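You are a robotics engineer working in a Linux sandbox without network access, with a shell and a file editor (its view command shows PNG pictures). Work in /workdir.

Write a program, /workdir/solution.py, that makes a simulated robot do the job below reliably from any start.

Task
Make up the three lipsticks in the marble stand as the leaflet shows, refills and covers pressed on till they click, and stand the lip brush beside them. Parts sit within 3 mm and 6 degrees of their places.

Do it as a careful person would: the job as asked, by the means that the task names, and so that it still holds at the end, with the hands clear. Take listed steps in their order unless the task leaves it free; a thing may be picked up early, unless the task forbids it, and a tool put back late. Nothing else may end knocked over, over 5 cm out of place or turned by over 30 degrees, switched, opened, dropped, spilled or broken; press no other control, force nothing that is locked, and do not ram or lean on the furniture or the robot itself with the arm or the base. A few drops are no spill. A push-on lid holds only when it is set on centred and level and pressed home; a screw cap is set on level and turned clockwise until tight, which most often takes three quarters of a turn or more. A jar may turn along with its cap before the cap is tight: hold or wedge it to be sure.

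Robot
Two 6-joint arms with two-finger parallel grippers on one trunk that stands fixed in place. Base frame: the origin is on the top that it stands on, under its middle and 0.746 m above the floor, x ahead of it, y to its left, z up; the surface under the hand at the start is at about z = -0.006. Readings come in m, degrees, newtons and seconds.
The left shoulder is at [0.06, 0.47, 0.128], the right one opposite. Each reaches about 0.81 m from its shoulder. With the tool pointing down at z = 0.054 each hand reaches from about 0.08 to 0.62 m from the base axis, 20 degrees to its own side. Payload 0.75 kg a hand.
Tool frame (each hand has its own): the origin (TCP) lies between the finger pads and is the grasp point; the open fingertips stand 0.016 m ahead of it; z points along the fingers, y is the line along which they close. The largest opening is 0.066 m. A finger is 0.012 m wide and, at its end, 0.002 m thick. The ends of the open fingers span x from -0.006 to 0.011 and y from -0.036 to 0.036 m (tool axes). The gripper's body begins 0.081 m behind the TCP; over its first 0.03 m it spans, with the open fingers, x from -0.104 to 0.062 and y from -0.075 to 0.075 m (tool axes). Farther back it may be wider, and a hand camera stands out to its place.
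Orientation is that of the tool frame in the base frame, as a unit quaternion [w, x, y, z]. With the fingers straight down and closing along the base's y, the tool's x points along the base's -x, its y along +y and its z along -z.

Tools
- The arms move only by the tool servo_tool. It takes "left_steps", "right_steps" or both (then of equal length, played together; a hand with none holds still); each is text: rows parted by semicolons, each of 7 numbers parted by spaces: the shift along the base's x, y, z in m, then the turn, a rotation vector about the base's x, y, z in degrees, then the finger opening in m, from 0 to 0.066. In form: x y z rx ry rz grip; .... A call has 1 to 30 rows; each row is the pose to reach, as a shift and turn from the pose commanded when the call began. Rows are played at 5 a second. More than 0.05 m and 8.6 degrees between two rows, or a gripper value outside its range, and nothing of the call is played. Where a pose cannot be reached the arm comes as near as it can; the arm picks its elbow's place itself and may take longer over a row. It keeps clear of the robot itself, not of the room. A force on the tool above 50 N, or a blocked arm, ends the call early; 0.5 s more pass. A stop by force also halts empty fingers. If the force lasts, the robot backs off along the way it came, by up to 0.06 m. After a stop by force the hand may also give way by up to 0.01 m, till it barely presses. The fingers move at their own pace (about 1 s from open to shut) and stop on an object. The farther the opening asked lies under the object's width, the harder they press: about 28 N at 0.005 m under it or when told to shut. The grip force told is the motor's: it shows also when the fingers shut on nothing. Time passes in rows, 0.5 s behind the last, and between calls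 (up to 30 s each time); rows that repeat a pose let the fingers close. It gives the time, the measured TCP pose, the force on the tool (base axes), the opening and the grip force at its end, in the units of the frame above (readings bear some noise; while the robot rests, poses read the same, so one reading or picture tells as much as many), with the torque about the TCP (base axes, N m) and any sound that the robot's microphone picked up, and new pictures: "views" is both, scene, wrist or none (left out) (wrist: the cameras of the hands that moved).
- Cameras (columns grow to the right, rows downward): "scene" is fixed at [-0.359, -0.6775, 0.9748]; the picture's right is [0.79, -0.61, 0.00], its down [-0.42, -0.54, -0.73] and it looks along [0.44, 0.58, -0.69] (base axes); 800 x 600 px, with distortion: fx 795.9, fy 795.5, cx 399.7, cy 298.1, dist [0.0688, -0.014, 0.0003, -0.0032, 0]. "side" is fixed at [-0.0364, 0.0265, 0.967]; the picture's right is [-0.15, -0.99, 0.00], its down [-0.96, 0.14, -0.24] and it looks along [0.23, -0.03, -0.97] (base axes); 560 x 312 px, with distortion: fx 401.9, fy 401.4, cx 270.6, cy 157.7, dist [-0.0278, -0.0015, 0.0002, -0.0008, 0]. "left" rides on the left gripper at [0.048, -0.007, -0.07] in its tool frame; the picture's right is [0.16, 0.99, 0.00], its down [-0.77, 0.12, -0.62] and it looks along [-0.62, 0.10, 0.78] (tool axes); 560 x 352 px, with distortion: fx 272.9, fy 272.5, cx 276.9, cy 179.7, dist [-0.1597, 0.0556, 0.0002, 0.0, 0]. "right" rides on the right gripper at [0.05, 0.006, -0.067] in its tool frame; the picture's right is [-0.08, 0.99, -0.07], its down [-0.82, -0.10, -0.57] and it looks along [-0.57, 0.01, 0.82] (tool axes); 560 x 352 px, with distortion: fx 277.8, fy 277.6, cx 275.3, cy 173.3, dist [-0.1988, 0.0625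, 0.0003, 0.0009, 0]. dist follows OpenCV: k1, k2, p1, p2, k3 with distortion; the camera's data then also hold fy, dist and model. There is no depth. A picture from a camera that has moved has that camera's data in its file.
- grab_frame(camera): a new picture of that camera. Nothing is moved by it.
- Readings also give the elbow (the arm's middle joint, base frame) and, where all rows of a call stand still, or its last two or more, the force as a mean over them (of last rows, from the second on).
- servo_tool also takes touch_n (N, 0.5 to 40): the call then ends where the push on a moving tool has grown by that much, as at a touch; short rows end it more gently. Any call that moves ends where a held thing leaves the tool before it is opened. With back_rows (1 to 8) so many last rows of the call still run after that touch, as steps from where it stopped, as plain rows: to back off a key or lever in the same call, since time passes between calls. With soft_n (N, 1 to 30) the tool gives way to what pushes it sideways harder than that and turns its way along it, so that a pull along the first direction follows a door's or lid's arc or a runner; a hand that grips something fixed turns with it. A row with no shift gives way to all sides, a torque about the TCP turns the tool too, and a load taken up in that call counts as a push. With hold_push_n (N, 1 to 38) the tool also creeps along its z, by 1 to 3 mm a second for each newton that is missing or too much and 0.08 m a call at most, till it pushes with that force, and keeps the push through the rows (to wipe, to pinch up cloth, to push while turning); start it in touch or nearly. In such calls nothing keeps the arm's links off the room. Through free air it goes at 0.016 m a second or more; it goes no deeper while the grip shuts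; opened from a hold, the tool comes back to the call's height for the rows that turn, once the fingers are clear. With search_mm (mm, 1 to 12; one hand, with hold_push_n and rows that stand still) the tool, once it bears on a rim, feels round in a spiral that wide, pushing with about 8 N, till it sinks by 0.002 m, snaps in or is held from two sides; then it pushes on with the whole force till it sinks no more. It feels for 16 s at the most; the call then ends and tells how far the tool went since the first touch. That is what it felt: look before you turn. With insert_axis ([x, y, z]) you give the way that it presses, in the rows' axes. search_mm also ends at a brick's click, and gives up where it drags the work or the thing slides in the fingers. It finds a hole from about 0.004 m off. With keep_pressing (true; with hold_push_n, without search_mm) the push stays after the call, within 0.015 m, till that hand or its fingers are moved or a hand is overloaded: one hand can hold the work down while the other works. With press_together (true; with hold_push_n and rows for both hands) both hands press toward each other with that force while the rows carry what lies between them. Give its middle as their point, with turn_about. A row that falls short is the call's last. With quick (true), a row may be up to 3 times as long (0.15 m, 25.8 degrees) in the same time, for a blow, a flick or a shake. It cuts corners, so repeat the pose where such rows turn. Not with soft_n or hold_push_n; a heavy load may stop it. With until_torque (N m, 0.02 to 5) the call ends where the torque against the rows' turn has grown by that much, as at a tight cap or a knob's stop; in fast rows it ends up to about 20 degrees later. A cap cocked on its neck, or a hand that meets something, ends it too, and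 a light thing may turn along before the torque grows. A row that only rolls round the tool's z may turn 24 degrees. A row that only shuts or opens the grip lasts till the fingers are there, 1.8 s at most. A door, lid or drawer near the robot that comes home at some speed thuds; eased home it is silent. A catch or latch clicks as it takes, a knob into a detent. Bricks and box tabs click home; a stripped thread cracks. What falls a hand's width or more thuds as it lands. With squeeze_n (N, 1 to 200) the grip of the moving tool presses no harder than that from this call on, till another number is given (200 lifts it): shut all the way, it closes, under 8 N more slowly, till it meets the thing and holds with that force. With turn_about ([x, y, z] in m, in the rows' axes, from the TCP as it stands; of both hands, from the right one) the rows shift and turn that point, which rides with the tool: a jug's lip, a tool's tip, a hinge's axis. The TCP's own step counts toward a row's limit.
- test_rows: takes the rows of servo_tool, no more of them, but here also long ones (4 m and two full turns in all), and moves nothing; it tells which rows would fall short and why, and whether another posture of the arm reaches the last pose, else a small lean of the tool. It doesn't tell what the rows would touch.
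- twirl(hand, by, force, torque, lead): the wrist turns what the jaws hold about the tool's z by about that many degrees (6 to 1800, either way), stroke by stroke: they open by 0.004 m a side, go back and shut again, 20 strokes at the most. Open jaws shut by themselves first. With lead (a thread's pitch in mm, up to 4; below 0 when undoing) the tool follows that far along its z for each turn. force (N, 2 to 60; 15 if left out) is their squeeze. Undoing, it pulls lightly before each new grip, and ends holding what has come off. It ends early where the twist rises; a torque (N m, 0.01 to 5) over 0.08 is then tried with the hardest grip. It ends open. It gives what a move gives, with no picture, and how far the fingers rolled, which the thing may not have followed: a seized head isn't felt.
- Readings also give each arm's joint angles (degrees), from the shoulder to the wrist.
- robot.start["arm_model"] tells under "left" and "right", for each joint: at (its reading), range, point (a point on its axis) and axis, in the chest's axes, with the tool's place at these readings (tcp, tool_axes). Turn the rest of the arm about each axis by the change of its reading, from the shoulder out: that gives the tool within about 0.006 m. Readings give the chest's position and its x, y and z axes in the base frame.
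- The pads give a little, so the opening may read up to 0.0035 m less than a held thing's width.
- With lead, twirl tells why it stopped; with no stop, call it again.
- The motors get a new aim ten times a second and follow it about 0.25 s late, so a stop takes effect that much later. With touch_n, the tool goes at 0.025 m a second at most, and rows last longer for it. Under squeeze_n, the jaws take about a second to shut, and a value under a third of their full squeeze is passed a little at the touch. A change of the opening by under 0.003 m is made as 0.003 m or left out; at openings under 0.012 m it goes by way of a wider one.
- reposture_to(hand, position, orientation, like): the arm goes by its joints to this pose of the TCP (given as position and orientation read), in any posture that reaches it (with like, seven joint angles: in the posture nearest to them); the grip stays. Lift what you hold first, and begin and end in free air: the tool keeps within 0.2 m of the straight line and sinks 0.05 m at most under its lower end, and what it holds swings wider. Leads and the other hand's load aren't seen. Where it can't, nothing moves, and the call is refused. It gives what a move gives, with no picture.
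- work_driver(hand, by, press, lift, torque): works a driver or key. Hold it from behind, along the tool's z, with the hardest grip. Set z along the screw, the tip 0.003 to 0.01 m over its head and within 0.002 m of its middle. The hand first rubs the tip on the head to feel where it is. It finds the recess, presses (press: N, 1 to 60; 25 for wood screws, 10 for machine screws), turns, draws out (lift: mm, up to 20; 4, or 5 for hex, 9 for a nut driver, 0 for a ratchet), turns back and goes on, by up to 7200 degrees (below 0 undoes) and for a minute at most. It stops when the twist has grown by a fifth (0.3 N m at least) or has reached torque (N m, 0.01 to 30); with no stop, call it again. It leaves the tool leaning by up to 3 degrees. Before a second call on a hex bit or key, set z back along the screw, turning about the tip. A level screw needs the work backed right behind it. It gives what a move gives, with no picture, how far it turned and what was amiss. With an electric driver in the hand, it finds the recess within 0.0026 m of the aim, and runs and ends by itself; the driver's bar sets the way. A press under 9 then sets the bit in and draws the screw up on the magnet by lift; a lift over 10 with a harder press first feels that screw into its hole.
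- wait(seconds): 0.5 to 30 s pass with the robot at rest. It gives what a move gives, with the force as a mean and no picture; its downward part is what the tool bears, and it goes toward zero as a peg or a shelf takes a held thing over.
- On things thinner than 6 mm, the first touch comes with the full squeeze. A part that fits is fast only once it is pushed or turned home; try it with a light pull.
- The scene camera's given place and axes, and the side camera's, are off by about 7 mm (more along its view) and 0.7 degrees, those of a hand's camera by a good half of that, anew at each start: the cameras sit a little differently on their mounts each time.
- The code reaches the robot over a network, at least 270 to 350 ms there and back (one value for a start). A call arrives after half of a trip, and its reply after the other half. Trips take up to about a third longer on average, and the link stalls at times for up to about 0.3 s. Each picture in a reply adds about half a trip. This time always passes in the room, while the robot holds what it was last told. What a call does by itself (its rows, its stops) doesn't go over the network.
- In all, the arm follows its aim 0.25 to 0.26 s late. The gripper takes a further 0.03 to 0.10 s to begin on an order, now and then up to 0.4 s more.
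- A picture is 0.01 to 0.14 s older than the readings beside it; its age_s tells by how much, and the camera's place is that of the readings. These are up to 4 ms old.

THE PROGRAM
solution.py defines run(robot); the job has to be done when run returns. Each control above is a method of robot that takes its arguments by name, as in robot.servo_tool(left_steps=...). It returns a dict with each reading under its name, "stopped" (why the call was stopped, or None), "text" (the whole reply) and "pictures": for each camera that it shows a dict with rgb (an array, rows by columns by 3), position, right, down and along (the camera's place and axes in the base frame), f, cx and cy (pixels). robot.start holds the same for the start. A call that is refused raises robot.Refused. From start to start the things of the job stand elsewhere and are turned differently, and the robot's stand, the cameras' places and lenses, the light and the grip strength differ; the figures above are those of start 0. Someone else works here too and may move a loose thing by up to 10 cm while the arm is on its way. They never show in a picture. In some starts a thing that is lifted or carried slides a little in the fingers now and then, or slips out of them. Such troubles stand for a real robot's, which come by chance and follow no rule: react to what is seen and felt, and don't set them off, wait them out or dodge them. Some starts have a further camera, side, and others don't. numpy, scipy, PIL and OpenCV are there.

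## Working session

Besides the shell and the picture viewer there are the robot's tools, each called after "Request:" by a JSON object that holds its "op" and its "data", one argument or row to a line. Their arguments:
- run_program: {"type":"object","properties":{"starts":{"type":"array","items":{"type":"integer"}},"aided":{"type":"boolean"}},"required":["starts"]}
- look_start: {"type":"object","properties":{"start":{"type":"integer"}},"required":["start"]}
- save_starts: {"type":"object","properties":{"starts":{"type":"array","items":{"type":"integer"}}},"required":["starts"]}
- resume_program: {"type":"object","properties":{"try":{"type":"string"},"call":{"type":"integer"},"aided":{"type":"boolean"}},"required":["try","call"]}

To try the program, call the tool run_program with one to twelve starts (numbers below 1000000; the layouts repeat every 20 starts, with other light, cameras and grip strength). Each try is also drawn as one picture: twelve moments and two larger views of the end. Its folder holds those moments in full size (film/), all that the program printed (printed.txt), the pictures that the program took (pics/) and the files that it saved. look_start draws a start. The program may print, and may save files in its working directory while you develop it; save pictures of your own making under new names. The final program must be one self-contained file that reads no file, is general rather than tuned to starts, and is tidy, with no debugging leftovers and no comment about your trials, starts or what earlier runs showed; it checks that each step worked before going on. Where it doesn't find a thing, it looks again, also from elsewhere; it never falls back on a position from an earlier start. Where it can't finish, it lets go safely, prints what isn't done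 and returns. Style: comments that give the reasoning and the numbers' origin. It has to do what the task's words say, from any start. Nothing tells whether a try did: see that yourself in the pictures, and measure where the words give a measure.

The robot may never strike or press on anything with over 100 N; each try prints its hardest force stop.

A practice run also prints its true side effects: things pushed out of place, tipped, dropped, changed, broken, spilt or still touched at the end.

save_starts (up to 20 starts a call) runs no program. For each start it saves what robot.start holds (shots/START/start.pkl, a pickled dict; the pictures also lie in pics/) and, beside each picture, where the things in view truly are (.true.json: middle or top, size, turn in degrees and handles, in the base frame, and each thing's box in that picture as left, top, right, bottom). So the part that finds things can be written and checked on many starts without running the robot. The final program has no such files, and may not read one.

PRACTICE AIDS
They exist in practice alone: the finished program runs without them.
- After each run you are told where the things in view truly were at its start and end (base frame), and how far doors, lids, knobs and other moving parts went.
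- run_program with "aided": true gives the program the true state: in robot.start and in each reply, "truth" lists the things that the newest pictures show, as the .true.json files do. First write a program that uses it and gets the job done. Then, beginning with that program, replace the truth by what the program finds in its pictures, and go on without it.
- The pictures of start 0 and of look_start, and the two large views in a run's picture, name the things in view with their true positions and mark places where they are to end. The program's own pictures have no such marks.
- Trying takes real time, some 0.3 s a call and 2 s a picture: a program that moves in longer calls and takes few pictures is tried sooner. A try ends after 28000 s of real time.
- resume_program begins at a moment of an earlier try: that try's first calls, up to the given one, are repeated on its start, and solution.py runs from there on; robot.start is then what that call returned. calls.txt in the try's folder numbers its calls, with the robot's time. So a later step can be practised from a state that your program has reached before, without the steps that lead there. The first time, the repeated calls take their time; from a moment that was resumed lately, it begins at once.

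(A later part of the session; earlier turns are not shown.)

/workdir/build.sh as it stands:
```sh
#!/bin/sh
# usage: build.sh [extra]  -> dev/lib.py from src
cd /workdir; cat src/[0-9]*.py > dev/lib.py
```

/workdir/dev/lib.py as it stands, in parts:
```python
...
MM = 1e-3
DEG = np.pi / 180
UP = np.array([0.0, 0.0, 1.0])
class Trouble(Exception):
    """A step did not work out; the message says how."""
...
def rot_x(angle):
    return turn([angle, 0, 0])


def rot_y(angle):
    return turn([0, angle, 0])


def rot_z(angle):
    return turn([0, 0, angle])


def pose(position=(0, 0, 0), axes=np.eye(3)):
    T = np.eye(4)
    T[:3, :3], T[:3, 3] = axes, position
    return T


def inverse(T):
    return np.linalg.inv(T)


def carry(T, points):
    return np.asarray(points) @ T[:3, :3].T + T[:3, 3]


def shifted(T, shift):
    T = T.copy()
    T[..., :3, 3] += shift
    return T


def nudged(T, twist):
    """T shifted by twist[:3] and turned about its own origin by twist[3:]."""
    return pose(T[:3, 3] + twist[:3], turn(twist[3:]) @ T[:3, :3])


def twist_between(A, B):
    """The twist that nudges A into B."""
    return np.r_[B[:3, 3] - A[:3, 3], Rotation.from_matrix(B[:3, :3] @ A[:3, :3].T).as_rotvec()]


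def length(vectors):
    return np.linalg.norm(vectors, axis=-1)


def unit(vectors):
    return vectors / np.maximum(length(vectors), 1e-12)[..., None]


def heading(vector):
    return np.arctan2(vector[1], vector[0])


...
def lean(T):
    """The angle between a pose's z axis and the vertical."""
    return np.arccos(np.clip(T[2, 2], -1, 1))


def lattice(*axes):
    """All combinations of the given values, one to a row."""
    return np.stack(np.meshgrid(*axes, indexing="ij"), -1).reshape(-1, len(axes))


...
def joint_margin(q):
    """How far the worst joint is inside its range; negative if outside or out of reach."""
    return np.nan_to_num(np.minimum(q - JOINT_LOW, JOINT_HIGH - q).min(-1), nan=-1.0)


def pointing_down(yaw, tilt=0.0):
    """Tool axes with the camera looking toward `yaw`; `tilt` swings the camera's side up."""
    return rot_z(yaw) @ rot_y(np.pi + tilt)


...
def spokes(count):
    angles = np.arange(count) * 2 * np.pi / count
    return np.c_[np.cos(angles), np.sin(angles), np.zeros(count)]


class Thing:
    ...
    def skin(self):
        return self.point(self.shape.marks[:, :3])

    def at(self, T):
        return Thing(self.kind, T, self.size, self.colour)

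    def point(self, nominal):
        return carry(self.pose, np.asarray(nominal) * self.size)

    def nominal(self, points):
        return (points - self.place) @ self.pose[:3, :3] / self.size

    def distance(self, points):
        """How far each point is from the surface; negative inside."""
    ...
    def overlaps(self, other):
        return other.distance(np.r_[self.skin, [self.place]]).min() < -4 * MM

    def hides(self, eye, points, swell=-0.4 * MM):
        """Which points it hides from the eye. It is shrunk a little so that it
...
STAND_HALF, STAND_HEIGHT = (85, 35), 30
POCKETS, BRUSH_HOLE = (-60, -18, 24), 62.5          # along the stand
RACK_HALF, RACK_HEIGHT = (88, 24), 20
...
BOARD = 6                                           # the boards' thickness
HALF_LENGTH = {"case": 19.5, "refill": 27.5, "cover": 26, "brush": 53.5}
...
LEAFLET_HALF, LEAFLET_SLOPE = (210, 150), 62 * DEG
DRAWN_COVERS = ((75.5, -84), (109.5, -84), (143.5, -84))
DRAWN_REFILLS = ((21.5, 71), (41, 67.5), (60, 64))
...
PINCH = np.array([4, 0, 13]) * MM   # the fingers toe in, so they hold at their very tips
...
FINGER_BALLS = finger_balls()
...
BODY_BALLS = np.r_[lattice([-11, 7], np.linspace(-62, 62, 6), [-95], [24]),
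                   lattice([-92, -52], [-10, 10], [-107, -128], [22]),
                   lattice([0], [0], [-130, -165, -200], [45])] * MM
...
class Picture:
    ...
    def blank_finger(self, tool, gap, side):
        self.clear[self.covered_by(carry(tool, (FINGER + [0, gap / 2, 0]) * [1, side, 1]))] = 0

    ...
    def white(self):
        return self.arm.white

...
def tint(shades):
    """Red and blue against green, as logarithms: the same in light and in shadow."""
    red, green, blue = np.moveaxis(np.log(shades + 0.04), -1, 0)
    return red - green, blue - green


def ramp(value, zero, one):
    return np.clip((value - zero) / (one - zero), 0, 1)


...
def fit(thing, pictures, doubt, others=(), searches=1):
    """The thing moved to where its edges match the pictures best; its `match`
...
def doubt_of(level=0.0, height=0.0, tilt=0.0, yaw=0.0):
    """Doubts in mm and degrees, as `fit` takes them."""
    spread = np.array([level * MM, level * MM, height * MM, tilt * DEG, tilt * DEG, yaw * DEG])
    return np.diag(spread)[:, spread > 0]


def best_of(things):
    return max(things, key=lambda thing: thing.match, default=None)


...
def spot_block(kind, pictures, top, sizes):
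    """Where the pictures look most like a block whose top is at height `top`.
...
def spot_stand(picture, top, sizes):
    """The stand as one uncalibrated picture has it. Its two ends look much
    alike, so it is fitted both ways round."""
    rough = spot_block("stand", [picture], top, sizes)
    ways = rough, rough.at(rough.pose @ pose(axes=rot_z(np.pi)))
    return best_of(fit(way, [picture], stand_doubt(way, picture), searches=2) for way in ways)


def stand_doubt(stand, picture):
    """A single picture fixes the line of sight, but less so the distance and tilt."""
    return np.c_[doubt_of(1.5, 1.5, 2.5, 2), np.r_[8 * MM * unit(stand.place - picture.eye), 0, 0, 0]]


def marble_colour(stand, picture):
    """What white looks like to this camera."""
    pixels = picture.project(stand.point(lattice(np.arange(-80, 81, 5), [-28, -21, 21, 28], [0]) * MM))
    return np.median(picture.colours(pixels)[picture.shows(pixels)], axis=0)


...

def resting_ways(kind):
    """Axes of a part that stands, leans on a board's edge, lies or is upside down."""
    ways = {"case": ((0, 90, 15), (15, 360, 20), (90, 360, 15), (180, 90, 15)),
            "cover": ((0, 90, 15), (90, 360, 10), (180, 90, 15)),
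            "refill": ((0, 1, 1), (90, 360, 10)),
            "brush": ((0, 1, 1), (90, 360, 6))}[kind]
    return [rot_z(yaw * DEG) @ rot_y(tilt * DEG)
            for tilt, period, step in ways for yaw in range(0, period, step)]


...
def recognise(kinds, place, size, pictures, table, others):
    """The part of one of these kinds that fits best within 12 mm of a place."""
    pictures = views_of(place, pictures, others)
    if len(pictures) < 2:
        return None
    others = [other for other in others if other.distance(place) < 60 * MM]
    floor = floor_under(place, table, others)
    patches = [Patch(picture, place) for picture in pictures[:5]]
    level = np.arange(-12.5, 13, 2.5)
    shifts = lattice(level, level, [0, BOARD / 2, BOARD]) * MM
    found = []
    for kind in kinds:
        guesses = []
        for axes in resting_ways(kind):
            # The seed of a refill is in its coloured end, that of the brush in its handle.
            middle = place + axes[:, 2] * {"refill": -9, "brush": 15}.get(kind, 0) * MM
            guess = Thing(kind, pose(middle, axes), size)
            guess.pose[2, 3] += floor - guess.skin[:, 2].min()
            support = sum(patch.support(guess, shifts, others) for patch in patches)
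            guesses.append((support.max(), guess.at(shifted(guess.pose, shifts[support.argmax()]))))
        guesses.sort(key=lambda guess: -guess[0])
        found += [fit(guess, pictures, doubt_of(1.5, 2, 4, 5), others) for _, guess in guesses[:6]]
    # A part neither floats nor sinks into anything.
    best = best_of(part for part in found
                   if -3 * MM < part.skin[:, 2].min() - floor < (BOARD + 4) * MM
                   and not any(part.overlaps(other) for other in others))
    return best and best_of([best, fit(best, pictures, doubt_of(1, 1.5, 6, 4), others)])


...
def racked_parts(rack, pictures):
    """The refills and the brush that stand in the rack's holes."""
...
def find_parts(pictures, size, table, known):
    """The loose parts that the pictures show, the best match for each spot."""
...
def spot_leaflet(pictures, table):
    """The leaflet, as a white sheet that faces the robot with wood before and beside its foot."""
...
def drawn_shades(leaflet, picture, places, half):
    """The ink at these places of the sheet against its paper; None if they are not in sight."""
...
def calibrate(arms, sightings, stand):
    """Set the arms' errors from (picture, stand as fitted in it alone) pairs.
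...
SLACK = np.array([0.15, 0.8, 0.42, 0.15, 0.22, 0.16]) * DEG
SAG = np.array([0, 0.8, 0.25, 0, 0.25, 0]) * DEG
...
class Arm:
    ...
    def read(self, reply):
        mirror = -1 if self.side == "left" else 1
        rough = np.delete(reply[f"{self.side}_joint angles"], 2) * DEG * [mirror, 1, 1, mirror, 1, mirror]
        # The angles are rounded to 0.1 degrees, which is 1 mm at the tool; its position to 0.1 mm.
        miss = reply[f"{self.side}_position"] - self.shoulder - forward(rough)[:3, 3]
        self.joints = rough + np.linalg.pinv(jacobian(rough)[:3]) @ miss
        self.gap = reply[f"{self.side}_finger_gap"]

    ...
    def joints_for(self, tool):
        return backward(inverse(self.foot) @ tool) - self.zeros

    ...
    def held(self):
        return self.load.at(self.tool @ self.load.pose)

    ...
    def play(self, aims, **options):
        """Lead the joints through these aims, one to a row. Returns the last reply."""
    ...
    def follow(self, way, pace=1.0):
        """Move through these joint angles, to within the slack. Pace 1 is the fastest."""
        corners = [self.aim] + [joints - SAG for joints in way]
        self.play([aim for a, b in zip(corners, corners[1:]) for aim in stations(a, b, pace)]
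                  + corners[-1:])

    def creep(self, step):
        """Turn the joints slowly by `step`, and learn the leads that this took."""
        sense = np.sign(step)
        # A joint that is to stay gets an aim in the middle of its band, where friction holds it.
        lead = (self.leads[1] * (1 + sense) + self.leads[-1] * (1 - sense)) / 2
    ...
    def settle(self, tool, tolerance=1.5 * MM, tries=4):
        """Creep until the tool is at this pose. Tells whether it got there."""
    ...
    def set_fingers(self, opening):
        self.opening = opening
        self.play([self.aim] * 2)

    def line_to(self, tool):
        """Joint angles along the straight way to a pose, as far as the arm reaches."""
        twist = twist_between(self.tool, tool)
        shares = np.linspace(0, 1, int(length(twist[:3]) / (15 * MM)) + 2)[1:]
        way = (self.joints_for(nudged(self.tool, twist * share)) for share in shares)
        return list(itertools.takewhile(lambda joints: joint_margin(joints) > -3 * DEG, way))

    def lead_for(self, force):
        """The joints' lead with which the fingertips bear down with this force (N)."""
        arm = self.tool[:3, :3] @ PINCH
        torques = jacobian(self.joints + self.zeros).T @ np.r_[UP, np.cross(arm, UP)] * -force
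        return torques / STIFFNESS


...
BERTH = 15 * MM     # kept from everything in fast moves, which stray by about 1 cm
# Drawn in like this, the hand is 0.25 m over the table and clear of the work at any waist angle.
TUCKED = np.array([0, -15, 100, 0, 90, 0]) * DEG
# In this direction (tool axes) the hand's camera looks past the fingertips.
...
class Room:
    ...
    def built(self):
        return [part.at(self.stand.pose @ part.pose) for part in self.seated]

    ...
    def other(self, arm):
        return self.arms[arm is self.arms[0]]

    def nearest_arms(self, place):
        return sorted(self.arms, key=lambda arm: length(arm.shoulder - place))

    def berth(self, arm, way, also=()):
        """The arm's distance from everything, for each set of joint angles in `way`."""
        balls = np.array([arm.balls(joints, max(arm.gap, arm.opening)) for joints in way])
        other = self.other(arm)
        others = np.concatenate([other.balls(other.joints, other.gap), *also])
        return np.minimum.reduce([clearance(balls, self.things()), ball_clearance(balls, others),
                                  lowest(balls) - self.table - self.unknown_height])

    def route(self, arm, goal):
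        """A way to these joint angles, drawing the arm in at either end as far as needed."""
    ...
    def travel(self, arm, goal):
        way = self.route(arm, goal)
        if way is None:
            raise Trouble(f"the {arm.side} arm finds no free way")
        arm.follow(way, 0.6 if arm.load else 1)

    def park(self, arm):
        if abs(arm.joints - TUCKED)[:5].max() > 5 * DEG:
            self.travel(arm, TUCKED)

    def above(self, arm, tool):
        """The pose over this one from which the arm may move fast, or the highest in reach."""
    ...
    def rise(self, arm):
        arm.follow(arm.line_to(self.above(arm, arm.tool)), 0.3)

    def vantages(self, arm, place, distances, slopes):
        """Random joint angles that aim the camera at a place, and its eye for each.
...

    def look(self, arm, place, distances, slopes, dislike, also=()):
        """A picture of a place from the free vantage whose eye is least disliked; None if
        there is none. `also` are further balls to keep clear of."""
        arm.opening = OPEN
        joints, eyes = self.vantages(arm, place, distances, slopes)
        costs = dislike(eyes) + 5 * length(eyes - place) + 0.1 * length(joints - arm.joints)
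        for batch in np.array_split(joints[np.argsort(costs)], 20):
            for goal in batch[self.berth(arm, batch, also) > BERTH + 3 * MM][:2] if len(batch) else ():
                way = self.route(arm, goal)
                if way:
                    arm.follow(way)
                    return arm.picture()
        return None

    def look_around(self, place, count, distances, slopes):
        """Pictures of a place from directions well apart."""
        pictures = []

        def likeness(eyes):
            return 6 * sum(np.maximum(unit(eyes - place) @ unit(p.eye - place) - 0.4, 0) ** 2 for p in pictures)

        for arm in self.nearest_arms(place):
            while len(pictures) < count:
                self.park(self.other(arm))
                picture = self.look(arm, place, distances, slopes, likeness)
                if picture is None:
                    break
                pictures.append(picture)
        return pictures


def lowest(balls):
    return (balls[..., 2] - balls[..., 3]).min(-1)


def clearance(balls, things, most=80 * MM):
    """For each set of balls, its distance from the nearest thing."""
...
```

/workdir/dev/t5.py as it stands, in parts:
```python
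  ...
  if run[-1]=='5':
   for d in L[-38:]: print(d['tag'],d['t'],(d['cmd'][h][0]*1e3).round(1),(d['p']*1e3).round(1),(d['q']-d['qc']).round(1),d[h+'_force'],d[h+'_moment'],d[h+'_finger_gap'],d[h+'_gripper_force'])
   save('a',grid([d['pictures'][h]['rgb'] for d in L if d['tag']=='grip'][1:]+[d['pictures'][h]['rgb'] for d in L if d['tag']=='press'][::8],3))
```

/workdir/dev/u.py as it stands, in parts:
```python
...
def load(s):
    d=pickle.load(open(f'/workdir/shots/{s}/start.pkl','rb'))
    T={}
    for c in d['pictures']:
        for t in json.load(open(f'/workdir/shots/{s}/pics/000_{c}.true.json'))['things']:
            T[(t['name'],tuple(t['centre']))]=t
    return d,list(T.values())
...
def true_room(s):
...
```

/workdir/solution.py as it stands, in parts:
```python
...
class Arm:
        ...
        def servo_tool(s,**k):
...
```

```bash
cd /workdir && cat > src/75_plan.py <<'E'


# ---------------------------------------------------------------------------
# Choosing a grasp. A lying part needs a quarter turn: the hand leans one way
# when it picks the part up and the other way when it sets it in.
# ---------------------------------------------------------------------------

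# Where a part may be held: height along it and its width there (mm), best first.
# A refill is held by its sleeve, or by its stem if only to be moved; never by its wax.
HOLDS = {"case": [(3, 24)], "cover": [(13, 24), (3, 24)], "refill": [(-1, 15)],
         "brush": [(-10, 11), (6, 12), (26, 10)]}
MOVING_HOLDS = {**HOLDS, "refill": [(-1, 15), (-17, 11)], "cover": [(0, 24), (13, 24), (-13, 24)]}
# Turns about its own axis that leave a part the same; for round ones a choice of them.
SPINS = {"case": 4, "cover": 4, "refill": 30, "brush": 30}
RELEASE = 3 * MM    # by this much each finger opens to let go


@dataclass
class Plan:
    cost: float
    arm: Arm = None
    grip: np.ndarray = None     # the tool's pose in the part's frame
    width: float = None
    opening: float = None       # on the way down to the part
    goal: np.ndarray = None     # the part's pose when it is let go


def pose_costs(room, arm, part, tools, opening, floor):
    """How awkward each tool pose is; infinite if the hand can't come down into it."""
    flat = tools.reshape(-1, 4, 4)
    joints = arm.joints_for(flat)
    margins = np.minimum(joint_margin(joints), joint_margin(arm.joints_for(shifted(flat, 50 * MM * UP))))
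    leans = np.arccos(np.clip(-flat[:, 2, 2], -1, 1))
    costs = np.full(len(flat), np.inf)
    # Fingers that close at more than 30 degrees to the level don't get round a lying part.
    able = (margins > 2 * DEG) & (leans < 71 * DEG) & (abs(flat[:, 2, 1]) < 0.5)
    if able.any():
        balls = np.array([arm.balls(q, opening) for q in joints[able]])
        swept = np.concatenate([balls + [0, 0, up * MM, 0] for up in (0, 15)], axis=1)
        things = room.things(but=part)
        # A finger's sloping back may ease the rack or a lying part aside by a few mm.
        light = [t for t in things if t.kind == "rack" or t in room.loose and lean(t.pose) > 60 * DEG]
        firm, soft = (clearance(swept, group, 8 * MM)
                      for group in ([t for t in things if t not in light], light))
        height = lowest(balls) - floor
        awkward = ((2 - firm / (4 * MM)) ** 2 + (2 - soft / (4 * MM)) ** 2 + (leans[able] / (50 * DEG)) ** 4
                   + leans[able] + ramp(margins[able], 15 * DEG, 0) + ramp(height, 4 * MM, 0)
                   + 3 * abs(flat[able, 2, 1]))
        costs[able] = np.where((firm > MM) & (soft > -6 * MM) & (height > 0.5 * MM), awkward, np.inf)
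    return costs.reshape(tools.shape[:-2])


def plan_moves(room, part, starts, goals, holds):
    """For each pair of a start and a goal pose, the best way between them with one grasp."""
    floor = max(room.table, min(part.at(starts[0]).skin[:, 2].min() - 2 * MM, room.table + BOARD * MM))
    # One of the spins closes the fingers level on a lying round part.
    level = heading(starts[0][2, :2]) if SPINS[part.kind] > 4 else 0
    spins = np.array([pose(axes=rot_z(level + heading(s))) for s in spokes(SPINS[part.kind])])
    starts, goals = np.array(starts)[:, None], np.array(goals)[:, None]
    best = {pair: Plan(np.inf) for pair in np.ndindex(len(starts), len(goals))}
    for arm, (rank, hold), tilt in itertools.product(
            room.arms, enumerate(holds[part.kind]), np.arange(-180, 180, 10) * DEG):
        height, width = np.multiply(hold, part.size * MM)
        grips = spins @ pose(height * UP, pointing_down(0, tilt)) @ pose(-PINCH)
        places = pose_costs(room, arm, part, goals @ grips, width + 2 * RELEASE, room.table)
        # The fingers come down 6 mm from the part or, where it is cramped, 3 mm.
        for cramped, opening in enumerate((width + 12 * MM, width + 6 * MM)) if places.min() < np.inf else ():
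            picks = pose_costs(room, arm, part, starts @ grips, opening, floor)
            for (i, j), rival in best.items():
                cost = (picks[i].min() + places[j].min() + cramped + 0.3 * rank
                        + 3 * length(arm.shoulder - starts[i, 0, :3, 3]))
                if cost < rival.cost:
                    grip = grips[picks[i].argmin()]
                    best[i, j] = Plan(cost, arm, grip, width, opening,
                                      goals[j, 0] @ grips[places[j].argmin()] @ inverse(grip))
    return list(best.values())


def resting_poses(room, part):
    """The part set down in various ways on a free spot to either side of the stand."""
    spots = lattice(np.arange(0.12, 0.45, 0.02), np.arange(-0.3, 0.31, 0.02), [room.table + 15 * MM], [0])
    free = clearance(spots[:, None], room.things(but=part))
    tilt = 0 if SPINS[part.kind] == 4 and lean(part.pose) < 45 * DEG else np.pi / 2
    poses = []
    for arm in room.arms:
        wish = (2 * room.stand.place + arm.shoulder) / 3 + [0.08, 0, 0]
        spot = spots[np.argmax(free - 0.2 * length(spots[:, :2] - wish[:2])), :3]
        for yaw in np.arange(0, 360, 45) * DEG:
            rest = pose(spot, rot_z(yaw) @ rot_y(tilt))
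            poses.append(shifted(rest, (room.table - part.at(rest).skin[:, 2].min()) * UP))
    return poses


def choose_plan(room, part, seat):
    """The next move of the part, and whether that brings it to its seat. Where it
    lies badly for that, it is first laid down better."""
    direct, = plan_moves(room, part, [part.pose], [seat], HOLDS)
    # A quarter turn in the open costs about 6, and a detour 3 at the least.
    if direct.cost < 8.5:
        return direct, True
    rests = resting_poses(room, part)
    legs = zip(plan_moves(room, part, [part.pose], rests, MOVING_HOLDS),
               plan_moves(room, part, rests, [seat], HOLDS))
    first, second = min(legs, key=lambda pair: pair[0].cost + pair[1].cost)
    if min(direct.cost, first.cost + second.cost) == np.inf:
        raise Trouble(f"no hand gets at the {part}")
    return (direct, True) if direct.cost < first.cost + second.cost else (first, False)
E
./build.sh; cd dev; export OMP_NUM_THREADS=1 OPENBLAS_NUM_THREADS=1; cat > t28.py <<'E'
from u import *
from lib import *
import time
from multiprocessing import Pool
SEAT={'case':5,'refill':28.5,'cover':36,'brush':33}
def one(s):
    room=true_room(s); o=f'{s}'; n={}; t0=time.time()
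    for p in list(room.loose):
        if p.kind=='refill' and lean(p.pose)>1: p.pose=p.pose@pose(axes=rot_x(np.pi))
        i=n[p.kind]=n.get(p.kind,-1)+1
        rel=pose(np.array([BRUSH_HOLE if p.kind=='brush' else POCKETS[(1,0,2)[i]],0,SEAT[p.kind]])*MM*p.size); goal=room.stand.pose@rel
        d=lambda pl,p:'%s%.0f/%.0f c%.1f'%(pl.arm.side[0],180-lean(p.pose@pl.grip)/DEG,np.sign(pl.grip[2,0])*(180-lean(pl.goal@pl.grip)/DEG),pl.cost)
        try:
            pl,direct=choose_plan(room,p,goal)
            if pl.cost>3 or not direct: o+=' |'+p.kind[:2]+' '+d(pl,p)
            if not direct: p.pose=pl.goal; pl,direct=choose_plan(room,p,goal); o+=' > '+d(pl,p)+('' if direct else '!!')
        except Trouble: o+=' |'+p.kind+' NONE'
        room.loose.remove(p); room.seated.append(p.at(shifted(rel,-UP*.005*(p.kind=='case'))))
    return o+' %.0fs'%(time.time()-t0)
with Pool(2) as p:
    for o in p.imap(one,range(20)): print(o)
E
python t28.py
```

```text
0 |re r0/-0 c3.4 > r50/40 c5.8 |co r5/-0 c1.2 > r40/-50 c3.9 |co r40/50 c5.3 |co r0/-0 c1.2 > r40/50 c4.1 17s
1 |re l10/-10 c7.5 > l50/40 c5.8 |re r0/0 c2.1 > r50/40 c5.7 |re l26/-10 c8.3 > l50/40 c5.8 |co r40/-50 c6.0 |co r40/-50 c5.1 |co r40/50 c4.7 19s
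2 |re r30/60 c7.7 |re r10/-10 c3.1 |co r40/50 c6.2 |co r52/50 c5.0 |co r30/60 c5.8 6s
3 |ca l0/-0 c1.5 > l50/40 c6.3 |re r0/0 c1.6 > r50/40 c5.8 |co r40/50 c4.2 |co r40/50 c7.3 |co r40/50 c4.8 12s
4 |re l40/-50 c6.6 |re l0/-0 c1.8 > l50/40 c6.1 |co r30/60 c5.6 |co r20/-70 c7.7 |co r20/-70 c7.3 11s
5 |co r0/-0 c1.3 > r40/50 c4.3 |co r50/40 c5.0 |co r40/50 c4.9 10s
6 |re l30/-60 c8.0 |co l40/50 c4.9 |co r7/-0 c1.2 > l40/50 c5.3 |co r40/50 c4.9 9s
7 |re l10/-10 c5.5 > l50/40 c5.8 |re r40/50 c7.0 |re l24/0 c5.7 > l50/40 c5.8 |co r0/-0 c1.6 > r40/50 c4.1 |co r40/50 c5.3 |co l40/50 c5.5 15s
8 |re r10/-10 c2.8 > r50/40 c5.8 |co l34/50 c6.1 |co r40/50 c4.6 |co r0/-0 c1.1 > r40/50 c4.7 13s
9 |co r40/50 c5.0 |co r40/50 c5.8 |co r40/50 c3.9 7s
10 |re l0/0 c2.5 > l50/40 c6.0 |re l40/50 c12.7 |co r20/-70 c8.0 |co r30/60 c5.2 |co r8/20 c2.0 > l40/50 c5.2 15s
11 |re r0/0 c2.2 > r50/40 c6.1 |co r40/50 c4.1 |co r40/50 c5.5 |co r40/-50 c4.3 11s
12 |ca l40/-50 c6.2 |re r20/20 c2.5 > r40/-50 c5.6 |re l50/40 c6.3 |co r0/-0 c1.0 > r40/50 c3.9 |co r20/-70 c7.1 |co r30/60 c7.6 12s
13 |co r0/0 c1.5 > r40/50 c4.1 |co r48/50 c5.4 8s
14 |re l40/50 c9.8 |re r24/-0 c8.3 > r40/-50 c5.8 |co r40/50 c4.7 |co r0/-0 c1.1 > r40/-50 c4.8 |co r40/50 c4.1 17s
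15 |re l0/-0 c1.6 > l50/40 c6.3 |co r0/0 c1.1 > r40/-50 c4.2 |co r1/10 c1.2 > l40/50 c5.0 |co r0/-0 c1.4 > r50/40 c4.4 17s
16 |re l30/60 c7.5 |co r30/60 c5.2 |co r43/-40 c3.5 |co l8/0 c2.3 > l40/-50 c4.1 8s
17 |re r0/0 c4.3 > r40/-50 c5.7 |re l12/-0 c6.1 > l50/40 c5.9 |re r12/0 c8.5 > r40/-50 c5.7 |co r30/60 c7.1 |co r30/60 c7.2 |co l40/50 c5.0 19s
18 |ca l0/-0 c1.3 > l50/40 c5.8 |re l0/-0 c1.9 > l50/40 c6.1 |re l0/0 c1.8 > l50/40 c6.1 |co r40/50 c4.1 |co l40/50 c5.6 |co r7/0 c1.5 > r40/-50 c4.1 19s
19 |re l0/0 c1.5 > l50/40 c6.4 |co r40/50 c5.2 |co l7/0 c1.9 > l40/50 c4.4 |co r40/-50 c5.4 14s
```

```bash
cd /workdir && python - <<'E'
p='src/65_room.py'; s=open(p).read()
s=s.replace("0.25 m over the table and clear of the work at any waist angle.\nTUCKED = np.array([0, -15, 100, 0, 90, 0])","0.3 m over the table and clear of the work at any waist angle.\nTUCKED = np.array([0, -18, 95, 0, 98, 0])")
s=s.replace('''        def likeness(eyes):
            return 6 * sum(np.maximum(unit(eyes - place) @ unit(p.eye - place) - 0.4, 0) ** 2 for p in pictures)
''','''        def dislike(eyes):
            alike = [np.maximum(unit(eyes - place) @ unit(p.eye - place) - 0.4, 0) ** 2 for p in pictures]
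            return 6 * sum(alike) + 3 * self.hidden(place, eyes)
''').replace("slopes, likeness)","slopes, dislike)")
s=s.replace('''    def look(self''','''    def hidden(self, place, eyes):
        """From which eyes something hides the place, other than what is at it."""
        return np.any([t.hides(place, eyes, 2 * MM) for t in self.things() if t.distance(place) > 4 * MM], 0)

    def look(self''')
open(p,'w').write(s)
p='src/60_arm.py'; s=open(p).read()
s=s.replace('''                  + corners[-1:])
''','''                  + corners[-1:])
        # Half of what was learnt holds elsewhere, too; and at rest the lead is within the band.
        lead = self.aim - self.joints
        middle = np.clip((self.leads[-1] + self.leads[1]) / 4 - SAG / 2, lead - SLACK, lead + SLACK)
        self.leads = {-1: middle - SLACK, 1: middle + SLACK}
''')
open(p,'w').write(s)
p='src/52_parts.py'; s=open(p).read()
s=s.replace('''    return best and best_of([best, fit(best, pictures, doubt_of(1, 1.5, 6, 4), others)])
''','''    return best and refit(best, pictures, others)


def refit(part, pictures, others):
    """The part fitted afresh. It is taken to rest flat unless leaning fits clearly better."""
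    free = fit(part, pictures, doubt_of(1.5, 1.5, 5, 4), others)
    up = free.pose[2, :3]
    if abs(up[2]) < 0.7 and part.kind in ("refill", "brush"):
        face = unit(up * [1, 1, 0])
    else:
        face = np.sign(up) * (abs(up) == abs(up).max())
    righted = nudged(free.pose, np.r_[0, 0, 0, np.cross(free.pose[:3, :3] @ face, UP)])
    flat = fit(part.at(righted), pictures, doubt_of(1, 1, 0, 3), others)
    return flat if flat.match > free.match - 0.03 else free
''')
open(p,'w').write(s)
E
cat > src/70_survey.py <<'E'


# ---------------------------------------------------------------------------
# Looking over the work
# ---------------------------------------------------------------------------

# Each colour's tint and its green level against white. Light shifts these a lot, but
# alike for all three, so the colours of a kind are always told apart together.
LACQUERS = {"teal": (-0.45, -0.05, 0.35), "white": (0.05, -0.1, 0.65), "navy": (-0.05, 0.4, 0.2)}
WAXES = {"pink": (0.5, 0.0, 0.42), "red": (0.78, -0.1, 0.26), "purple": (0.42, 0.25, 0.23)}
PALETTES = {"case": LACQUERS, "cover": LACQUERS, "refill": WAXES, "brush": {"black": (0, 0, 1)}}

GOOD_BLOCK = 0.45   # a well fitted block matches 0.55 to 0.75
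GOOD_PART = 0.3     # a part 0.35 (white on pale wood) to 0.8; bare wood below 0.25


def colours_of(shades, palette):
    """The different names from the palette that suit these shades best."""
    def misfit(shade, name):
        red, blue, green = palette[name]
        return length(np.subtract([*tint(shade), 0.5 * np.log(shade[1])], [red, blue, 0.5 * np.log(green)])) ** 2

    return min(itertools.permutations(palette, len(shades)), key=lambda names: sum(map(misfit, shades, names)))


def get_bearings(room):
    """Find the stand and the leaflet roughly, from higher up than anything stands."""
    arm = room.arms[1]
    for each in room.arms:
        room.park(each)
    # The work lies where both arms reach; the leaflet faces the robot from behind it.
    middle, back = np.array([0.22, 0, room.table]), np.array([0.42, 0, room.table])
    for _ in range(4):
        pictures = [room.look(arm, middle, (0.36, 0.44), (70, 90), lambda eyes: 0)] + [
            room.look(arm, back + [0, y, 0], (0.4, 0.5), (45, 70), lambda eyes: 10 * abs(eyes[:, 1] - y))
            for y in (0.05, -0.15)]
        pictures = list(filter(None, pictures))
        stand, picture = max(((spot_stand(p, room.table + STAND_HEIGHT * MM, (0.94, 1, 1.06)), p)
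                              for p in pictures), key=lambda pair: pair[0].match)
        if stand.match > GOOD_BLOCK:
            room.stand = stand.at(pose(stand.place, rot_z(heading(stand.pose[:3, 0]))))
            arm.white = marble_colour(stand, picture)
            room.leaflet = spot_leaflet(pictures, room.table)
            return
    raise Trouble("the stand is nowhere to be seen")


def calibration_postures(room, arm, count=9):
    """Postures that look at the stand and differ as much as possible."""
    joints = room.vantages(arm, room.stand.place, (0.2, 0.3), (35, 90))[0][:400]
    # Before calibration, the hand and the leaflet may each be some centimetres off.
    joints = joints[room.berth(arm, joints) > 45 * MM]
    spread, chosen = joints * [2, 2, 1.5, 1.5, 1.5, 0.7], [0]
    while len(chosen) < count:
        chosen.append(cdist(spread, spread[chosen]).min(1).argmax())
    return sorted(joints[chosen], key=lambda q: q[5])


def calibrate_arms(room):
    """Calibrate both arms on the stand. Tells whether the pictures agreed."""
    left, right = room.arms
    room.unknown_height = 0.09
    lefts, rights = [], []
    for arm, postures in ((right, rights), (left, lefts)):
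        room.park(arm)
        postures += calibration_postures(room, arm)
    # One arm looks both first and last, so that it shows if the stand is moved meanwhile.
    pictures = []
    for arm, postures in ((right, rights[::2]), (left, lefts), (right, rights[1::2])):
        room.park(room.other(arm))
        for way in filter(None, (room.route(arm, joints) for joints in postures)):
            arm.follow(way)
            pictures.append(arm.picture())
    rough = room.stand
    sightings = [(p, spot_stand(p, rough.place[2], [rough.size])) for p in pictures]
    sightings = [(p, seen) for p, seen in sightings if seen.match > GOOD_BLOCK]
    while min(sum(p.arm is arm for p, _ in sightings) for arm in room.arms) >= 6:
        stand, misses = calibrate(room.arms, sightings, rough)
        if misses.max() < 1:
            break
        sightings.pop(misses.argmax())
    else:
        return False
    for picture, _ in sightings:
        picture.place()
    sightings = [(p, fit(stand, [p], stand_doubt(stand, p) / 3, searches=0)) for p, _ in sightings]
    room.stand, _ = calibrate(room.arms, sightings, stand)
    room.table = room.stand.point([0, 0, -STAND_HEIGHT * MM])[2]
    for arm in room.arms:
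        arm.white = np.median([marble_colour(seen, p) for p, seen in sightings if p.arm is arm], axis=0)
    return True


def survey(room, spread=1.0):
    """Find everything anew, in the strip before the leaflet; `spread` widens it."""
    front = room.leaflet.point([0, -LEAFLET_HALF[1] * MM, 0])[0]
    pictures = []
    for y, back in itertools.product((-0.2, -0.03, 0.03, 0.2), (0.08, 0.27)):
        place = np.array([max(front - back * spread, 0.1), y * spread, room.table])
        pictures += room.look_around(place, 2, (0.27, 0.34), (50, 85))
    size = room.stand.size
    find_stand(room, pictures)
    room.leaflet = best_of(fit(guess, pictures, doubt_of(10, 2, 1, 2), [room.stand], searches=2)
                           for guess in (room.leaflet, spot_leaflet(pictures, room.table)))
    rack = fit(spot_block("rack", pictures, room.table + RACK_HEIGHT * size * MM, [size]),
               pictures, doubt_of(2, 1, 0, 2), [room.stand])
    room.rack = rack if rack.match > GOOD_PART and not rack.overlaps(room.stand) else None
    parts = racked_parts(rack, pictures) if room.rack else []
    parts += find_parts(pictures, size, room.table, room.fixtures + parts)
    room.loose = [part for part in parts if part.match > GOOD_PART]
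    # What may still turn up unseen is a part that someone has moved: a refill's height at most.
    room.unknown_height = 2 * HALF_LENGTH["refill"] * size * MM


def find_stand(room, pictures):
    """Fit the stand where it was and where the pictures hint at it, and keep the best."""
    spotted = spot_block("stand", pictures, room.stand.place[2], [room.stand.size])
    found = []
    for guess in (room.stand, spotted, spotted.at(spotted.pose @ pose(axes=rot_z(np.pi)))):
        contents = [part.at(guess.pose @ part.pose) for part in room.seated]
        found.append(fit(guess, pictures, doubt_of(2, 0, 0, 2), contents))
    room.stand = best_of(found)


def inspect(room, part):
    """The part as close looks show it; None if it isn't there."""
    pictures = room.look_around(part.place, 3, (0.17, 0.25), (35, 75))
    others = room.things(but=part)
    seed = part.point(UP * SEED_HEIGHT.get(part.kind, 0) * MM)
    seen = best_of(filter(None, [refit(part, pictures, others),
                                 recognise([part.kind], seed, part.size, pictures, room.table, others)]))
    return seen if seen.match > GOOD_PART else None


def read_leaflet(room, places, half, palette):
    """The colours drawn at these places of the leaflet, as two looks agree on them."""
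    place = room.leaflet.point(np.r_[places[1], 0] * MM)
    readings = []
    for arm in np.repeat(room.nearest_arms(place), 3):
        room.park(room.other(arm))
        picture = room.look(arm, place, (0.2, 0.3), (10, 65),
                            lambda eyes: -2 * unit(eyes - place) @ room.leaflet.pose[:3, 2])
        shades = picture and drawn_shades(fit(room.leaflet, [picture], doubt_of(2, 2, 0.5, 0.5)),
                                          picture, places, half)
        if shades:
            colours = colours_of(shades, palette)
            if colours in readings:
                return colours
            readings.append(colours)
    raise Trouble("the leaflet can't be read")
E
python - <<'E'
p='/workdir/src/52_parts.py'; s=open(p).read()
s=s.replace('''            # The seed of a refill is in its coloured end, that of the brush in its handle.
            middle = place + axes[:, 2] * {"refill": -9, "brush": 15}.get(kind, 0) * MM
''','''            middle = place - axes[:, 2] * SEED_HEIGHT.get(kind, 0) * MM
''').replace('''def resting_ways''','''# The seed of a refill is in its coloured end, that of the brush in its handle (mm).
SEED_HEIGHT = {"refill": 9, "brush": -15}


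def resting_ways''')
open(p,'w').write(s)
E
cat > dev/hook.py <<'E'

# ---- dev hook
import pickle, time, copy, traceback
np.set_printoptions(suppress=True,linewidth=200,precision=2)
LOG=[]; TRUTH={}; STATE={'room':None,'tag':'','n':0,'t':0}
def say(*a): LOG.append(dict(say=' '.join(map(str,('[%d %.0fs]'%(STATE['n'],STATE['t']),*a)))))
def tw(a,b): return (twist_between(a,b)/np.repeat([MM,DEG],3)).round(1)
def dump_things(ts): return [(t.kind,t.pose,t.size,t.colour) for t in ts]
class Spy:
    def __init__(s,r): s.r=r; s.start=r.start; s.Refused=r.Refused
    def __getattr__(s,name):
        def call(**k):
            r=getattr(s.r,name)(**k); STATE['n']+=1; STATE['t']=r.get('t',STATE['t']); STATE['last']=r
            if r.get('truth'): TRUTH['now']=r['truth']
            stack=[f.name for f in traceback.extract_stack()[-9:-1]]
            LOG.append(dict(n=STATE['n'],name=name,args=k,stack=stack,reply={a:b for a,b in r.items() if a!='pictures'}))
            for a in r:
                if 'sound' in a or 'hear' in a: say('SOUND',a,r[a])
            if r.get('stopped'): say('STOPPED',r['stopped'],stack[-4:])
            return r
        return call
_picture=Arm.picture
def _pic(s):
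    p=_picture(s); room=STATE['room']; d=dict(STATE['last']['pictures'][s.side]); d['rgb']=cv2.imencode('.png',d['rgb'])[1]
    p.n=STATE['n']
    LOG[-1].update(pic=d,side=s.side,cal=(s.zeros,s.mount,s.foot,s.white,s.gap),things=dump_things(room.things()),held=dump_things([a.held for a in room.arms if a.load]),tools={a.side:(a.tool,a.gap) for a in room.arms},table=room.table)
    return p
Arm.picture=_pic
_play=Arm.play
def _pl(s,aims,**k):
    try: return _play(s,aims,**k)
    finally: [d for d in LOG[-4:] if 'n' in d][-1].update(side=s.side,aim=s.aim,joints=s.joints,tool=s.tool)
Arm.play=_pl
_init=Room.__init__
def _in(s,robot): _init(s,robot); STATE['room']=s
Room.__init__=_in
def true_near(kind,place):
    c=[t for t in TRUTH.get('now',[]) if t['name'].endswith(kind)]
    return min(c,key=lambda t:length(t['centre']-place)) if c else None
def true_rel(kind,place):
    st=true_near('stand',place); t=true_near(kind,place)
    if not(st and t): return None
    return ((np.array(t['centre'])-[*st['centre'][:2],st['foot_top_z'][1]])@rot_z(st['yaw']*DEG)/MM/(st['size'][0]/.17)).round(1),(t['yaw']-st['yaw']+45)%90-45,t['tilt']
_run=run
def run(robot):
    t0=time.time()
    try: _run(Spy(robot))
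    except Exception: say(traceback.format_exc()); print(traceback.format_exc()[-700:])
    finally:
        pickle.dump([dict(start={k:v for k,v in robot.start.items()})]+LOG,open('log.pkl','wb'))
        open('say.txt','w').write('\n'.join(d['say'] for d in LOG if 'say' in d)+'\n'); print('real %.0fs'%(time.time()-t0))
E
cat > dev/e6.py <<'E'

SEAT={'case':-0.5,'refill':28.5,'cover':36,'brush':30}
RIM={'case':0,'refill':19,'cover':19,'brush':0}
def pick_up(room,part,plan):
    arm=plan.arm; room.park(room.other(arm)); arm.opening=plan.opening
    over=shifted(part.pose@plan.grip,35*MM*UP)
    room.travel(arm,arm.joints_for(room.above(arm,over))); arm.follow(arm.line_to(over),.4)
    seen=fit(part,[arm.picture()],doubt_of(1.5,.7,0,3),room.things(but=part)); say('final look',part,'%.2f'%seen.match,tw(part.pose,seen.pose))
    grasp=seen.pose@plan.grip
    arm.settle(shifted(grasp,28*MM*UP),2*MM); arm.settle(grasp); say('at grasp',tw(grasp,arm.tool))
    arm.set_fingers(0); say('gap %.1f of %.1f force %.1f'%(arm.gap*1e3,plan.width*1e3,STATE['last'][arm.side+'_gripper_force']))
    meant=inverse(plan.grip); arm.load=part.at(nudged(meant,twist_between(meant,inverse(arm.tool)@seen.pose)*[1,0,1,0,1,0])); room.loose.remove(part)
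    arm.settle(shifted(grasp,22*MM*UP),tries=1); room.rise(arm)
def measure(room,arm):
    watcher=room.other(arm); P=[arm.picture(),watcher.picture()]; held=arm.held
    y=carry(inverse(arm.tool),P[1].eye)[1]
    P[1].blank_finger(arm.tool,arm.gap,np.sign(y)); o=''
    for p in P:
        seen=fit(room.stand,[p],doubt_of(1.5,1,.3,.7),room.built+[held]); o+=' %.2f %s'%(seen.match,tw(room.stand.pose,seen.pose))
        p.camera=room.stand.pose@inverse(seen.pose)@p.camera
    seen=fit(held,P,doubt_of(1.5,1.5,3,3*(SPINS[held.kind]==4)),[room.stand]+room.built)
    say('measure stand',o,'held %.2f'%seen.match,tw(held.pose,seen.pose),'rel',(room.stand.nominal(seen.place)/MM).round(1),'true',true_rel(held.kind,held.place))
    arm.load=held.at(inverse(arm.tool)@seen.pose)
def insert(room,arm,goal):
    kind=arm.load.kind; size=arm.load.size; watcher=room.other(arm)
    tool=lambda h:shifted(goal,h*UP)@inverse(arm.load.pose)
    tip=np.array([0,0,-HALF_LENGTH[kind]*MM]); seat=arm.load.at(goal).point(tip); depth=room.stand.place[2]+RIM[kind]*size*MM-seat[2]
    off=lambda:((arm.held.point(tip)-seat)/MM).round(1)
    first=depth+(45 if kind=='cover' else 12)*MM
    room.travel(arm,arm.joints_for(room.above(arm,tool(first))))
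    sweep=[arm.balls(q,arm.gap+6*MM) for q in arm.line_to(tool(0))]; place=seat+UP*(depth+8*MM); own=carry(tool(depth),arm.mount[:3,3])
    B=arm.balls(arm.joints_for(tool(depth)),arm.gap)[:2*len(FINGER_BALLS)+len(BODY_BALLS)+1]
    def dislike(eyes):
        d=unit(eyes-place); rel=B[:,:3]-place; along=np.maximum(d@rel.T,0); miss=np.sqrt(np.maximum(length(rel)**2-along**2,0))-B[:,3]
        return 3*(d@unit(own-place))**2+3*room.hidden(place-5*MM*UP,eyes)+4*ramp(miss.min(1),14*MM,4*MM)
    p=room.look(watcher,place,(.17,.28),(15,50),dislike,sweep)
    say('watch',(p.eye-place)/MM,'depth %.1f'%(depth*1e3))
    arm.follow(arm.line_to(tool(first+10*MM)),.3); arm.settle(tool(first),3*MM); measure(room,arm)
    if kind=='cover': arm.settle(tool(first-4*MM)); arm.settle(tool(depth+21*MM))
    arm.settle(tool(depth+4*MM),1.2*MM); measure(room,arm)
    for k in range(4):
        arm.settle(tool(depth+3*MM),1.0*MM); a=off(); leads=dict(arm.leads); arm.settle(tool(depth-5*MM),tries=1); arm.leads=leads; say('peck',a,off(),STATE['last'][arm.side+'_force'])
        if off()[2]<depth/MM-2.7: break
        measure(room,arm)
    else:
        r=arm.robot.servo_tool(**{arm.side+'_steps':'0 0 0 0 0 0 0;0 0 0 0 0 0 0'},hold_push_n=6,search_mm=3,insert_axis=[0,0,-1]); arm.read(r); arm.aim=arm.joints; say('search',off(),[l for l in r['text'].split('\n') if not l.startswith(('left_','right_','chest'))]); measure(room,arm)
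    leads=dict(arm.leads); arm.settle(tool(6*MM if kind=='case' else 0),tries=1); arm.leads=leads; say('down',off())
    if kind in('refill','cover'):
        for force in (6,12,20,28,36):
            r=arm.play(list(np.linspace(arm.aim,arm.joints+(leads[1]+leads[-1])/2+np.sign(arm.lead_for(1))*SLACK*[0,1,1,0,0,0]+arm.lead_for(force),4)[1:])); say('press',force,off(),r[arm.side+'_force'],'gap %.1f'%(arm.gap*1e3))
            if 'click' in r['text']: say([l for l in r['text'].split('\n') if 'click' in l]); break
        measure(room,arm)
    arm.creep(np.zeros(6)); part=arm.load.at(inverse(room.stand.pose)@goal); arm.set_fingers(arm.gap+8*MM); arm.load=None
    arm.settle(shifted(arm.tool,20*MM*UP),tries=1); room.seated.append(part); room.rise(arm)
    p=watcher.picture(); seen=fit(room.built[-1],[p],doubt_of(.5,4,1,1),[room.stand]+room.built[:-1]); say('DONE',part,'%.2f'%seen.match,tw(goal,seen.pose),'true',true_rel(kind,goal[:3,3]),true_near('stand',place))
    st=fit(room.stand,[p,arm.picture()],doubt_of(2,0,0,1),room.built); say('stand moved',tw(room.stand.pose,st.pose)); room.stand=st
    room.park(watcher)
def run(robot):
    room=Room(robot); get_bearings(room); say('rough',room.stand.place,room.leaflet.place)
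    say('cal',calibrate_arms(room),room.stand.size); room.unknown_height=.115; survey(room); say([(p.kind,round(p.match,2)) for p in room.loose],room.leaflet.place)
    lac=read_leaflet(room,DRAWN_COVERS,5,LACQUERS); wax=read_leaflet(room,DRAWN_REFILLS,8,WAXES); say(lac,wax)
    for kind,cols in (('case',lac),('refill',wax),('cover',lac),('brush',['black'])):
        for p in [p for p in room.loose if p.kind==kind]:
            s=inspect(room,p); room.loose.remove(p); say('inspect',kind,s and (round(s.match,2),tw(p.pose,s.pose),np.array(tint(s.shade)),s.shade[1]))
            if s: room.loose.append(s)
        parts=sorted([p for p in room.loose if p.kind==kind],key=lambda p:-p.match)[:len(cols)]
        for p,c in zip(parts,colours_of([p.shade for p in parts],PALETTES[kind])): p.colour=c
        for part in parts:
            seat=room.stand.pose@pose(np.array([BRUSH_HOLE if kind=='brush' else POCKETS[cols.index(part.colour)],0,SEAT[kind]])*MM*part.size)
            lift=UP*6*MM*(kind=='case')
            for k in range(3):
                plan,direct=choose_plan(room,part,shifted(seat,lift)); arm=plan.arm; say('PLAN',part,direct,arm.side,'%.1f'%plan.cost,'lean %.0f %.0f'%(180-lean(part.pose@plan.grip)/DEG,np.sign(plan.grip[2,0])*(180-lean(plan.goal@plan.grip)/DEG)))
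                pick_up(room,part,plan)
                if direct: insert(room,arm,shifted(plan.goal,-lift)); break
                T=plan.goal@inverse(arm.load.pose); room.travel(arm,arm.joints_for(room.above(arm,T))); arm.follow(arm.line_to(shifted(T,20*MM*UP)),.3); arm.settle(T,tries=1)
                part=arm.held; arm.set_fingers(arm.gap+10*MM); arm.load=None; room.loose.append(part); room.rise(arm)
                s=inspect(room,part); say('laid',s and (s.match,tw(part.pose,s.pose))); room.loose[-1]=part=s
E
cat > mk.sh <<'E'
#!/bin/sh
# usage: mk.sh [dev files...] -> solution.py
cd /workdir; ./build.sh; cat dev/lib.py "$@" > solution.py; python -c "import solution"
E
chmod +x mk.sh; ./mk.sh dev/e6.py dev/hook.py
```

```text
(no output)
```

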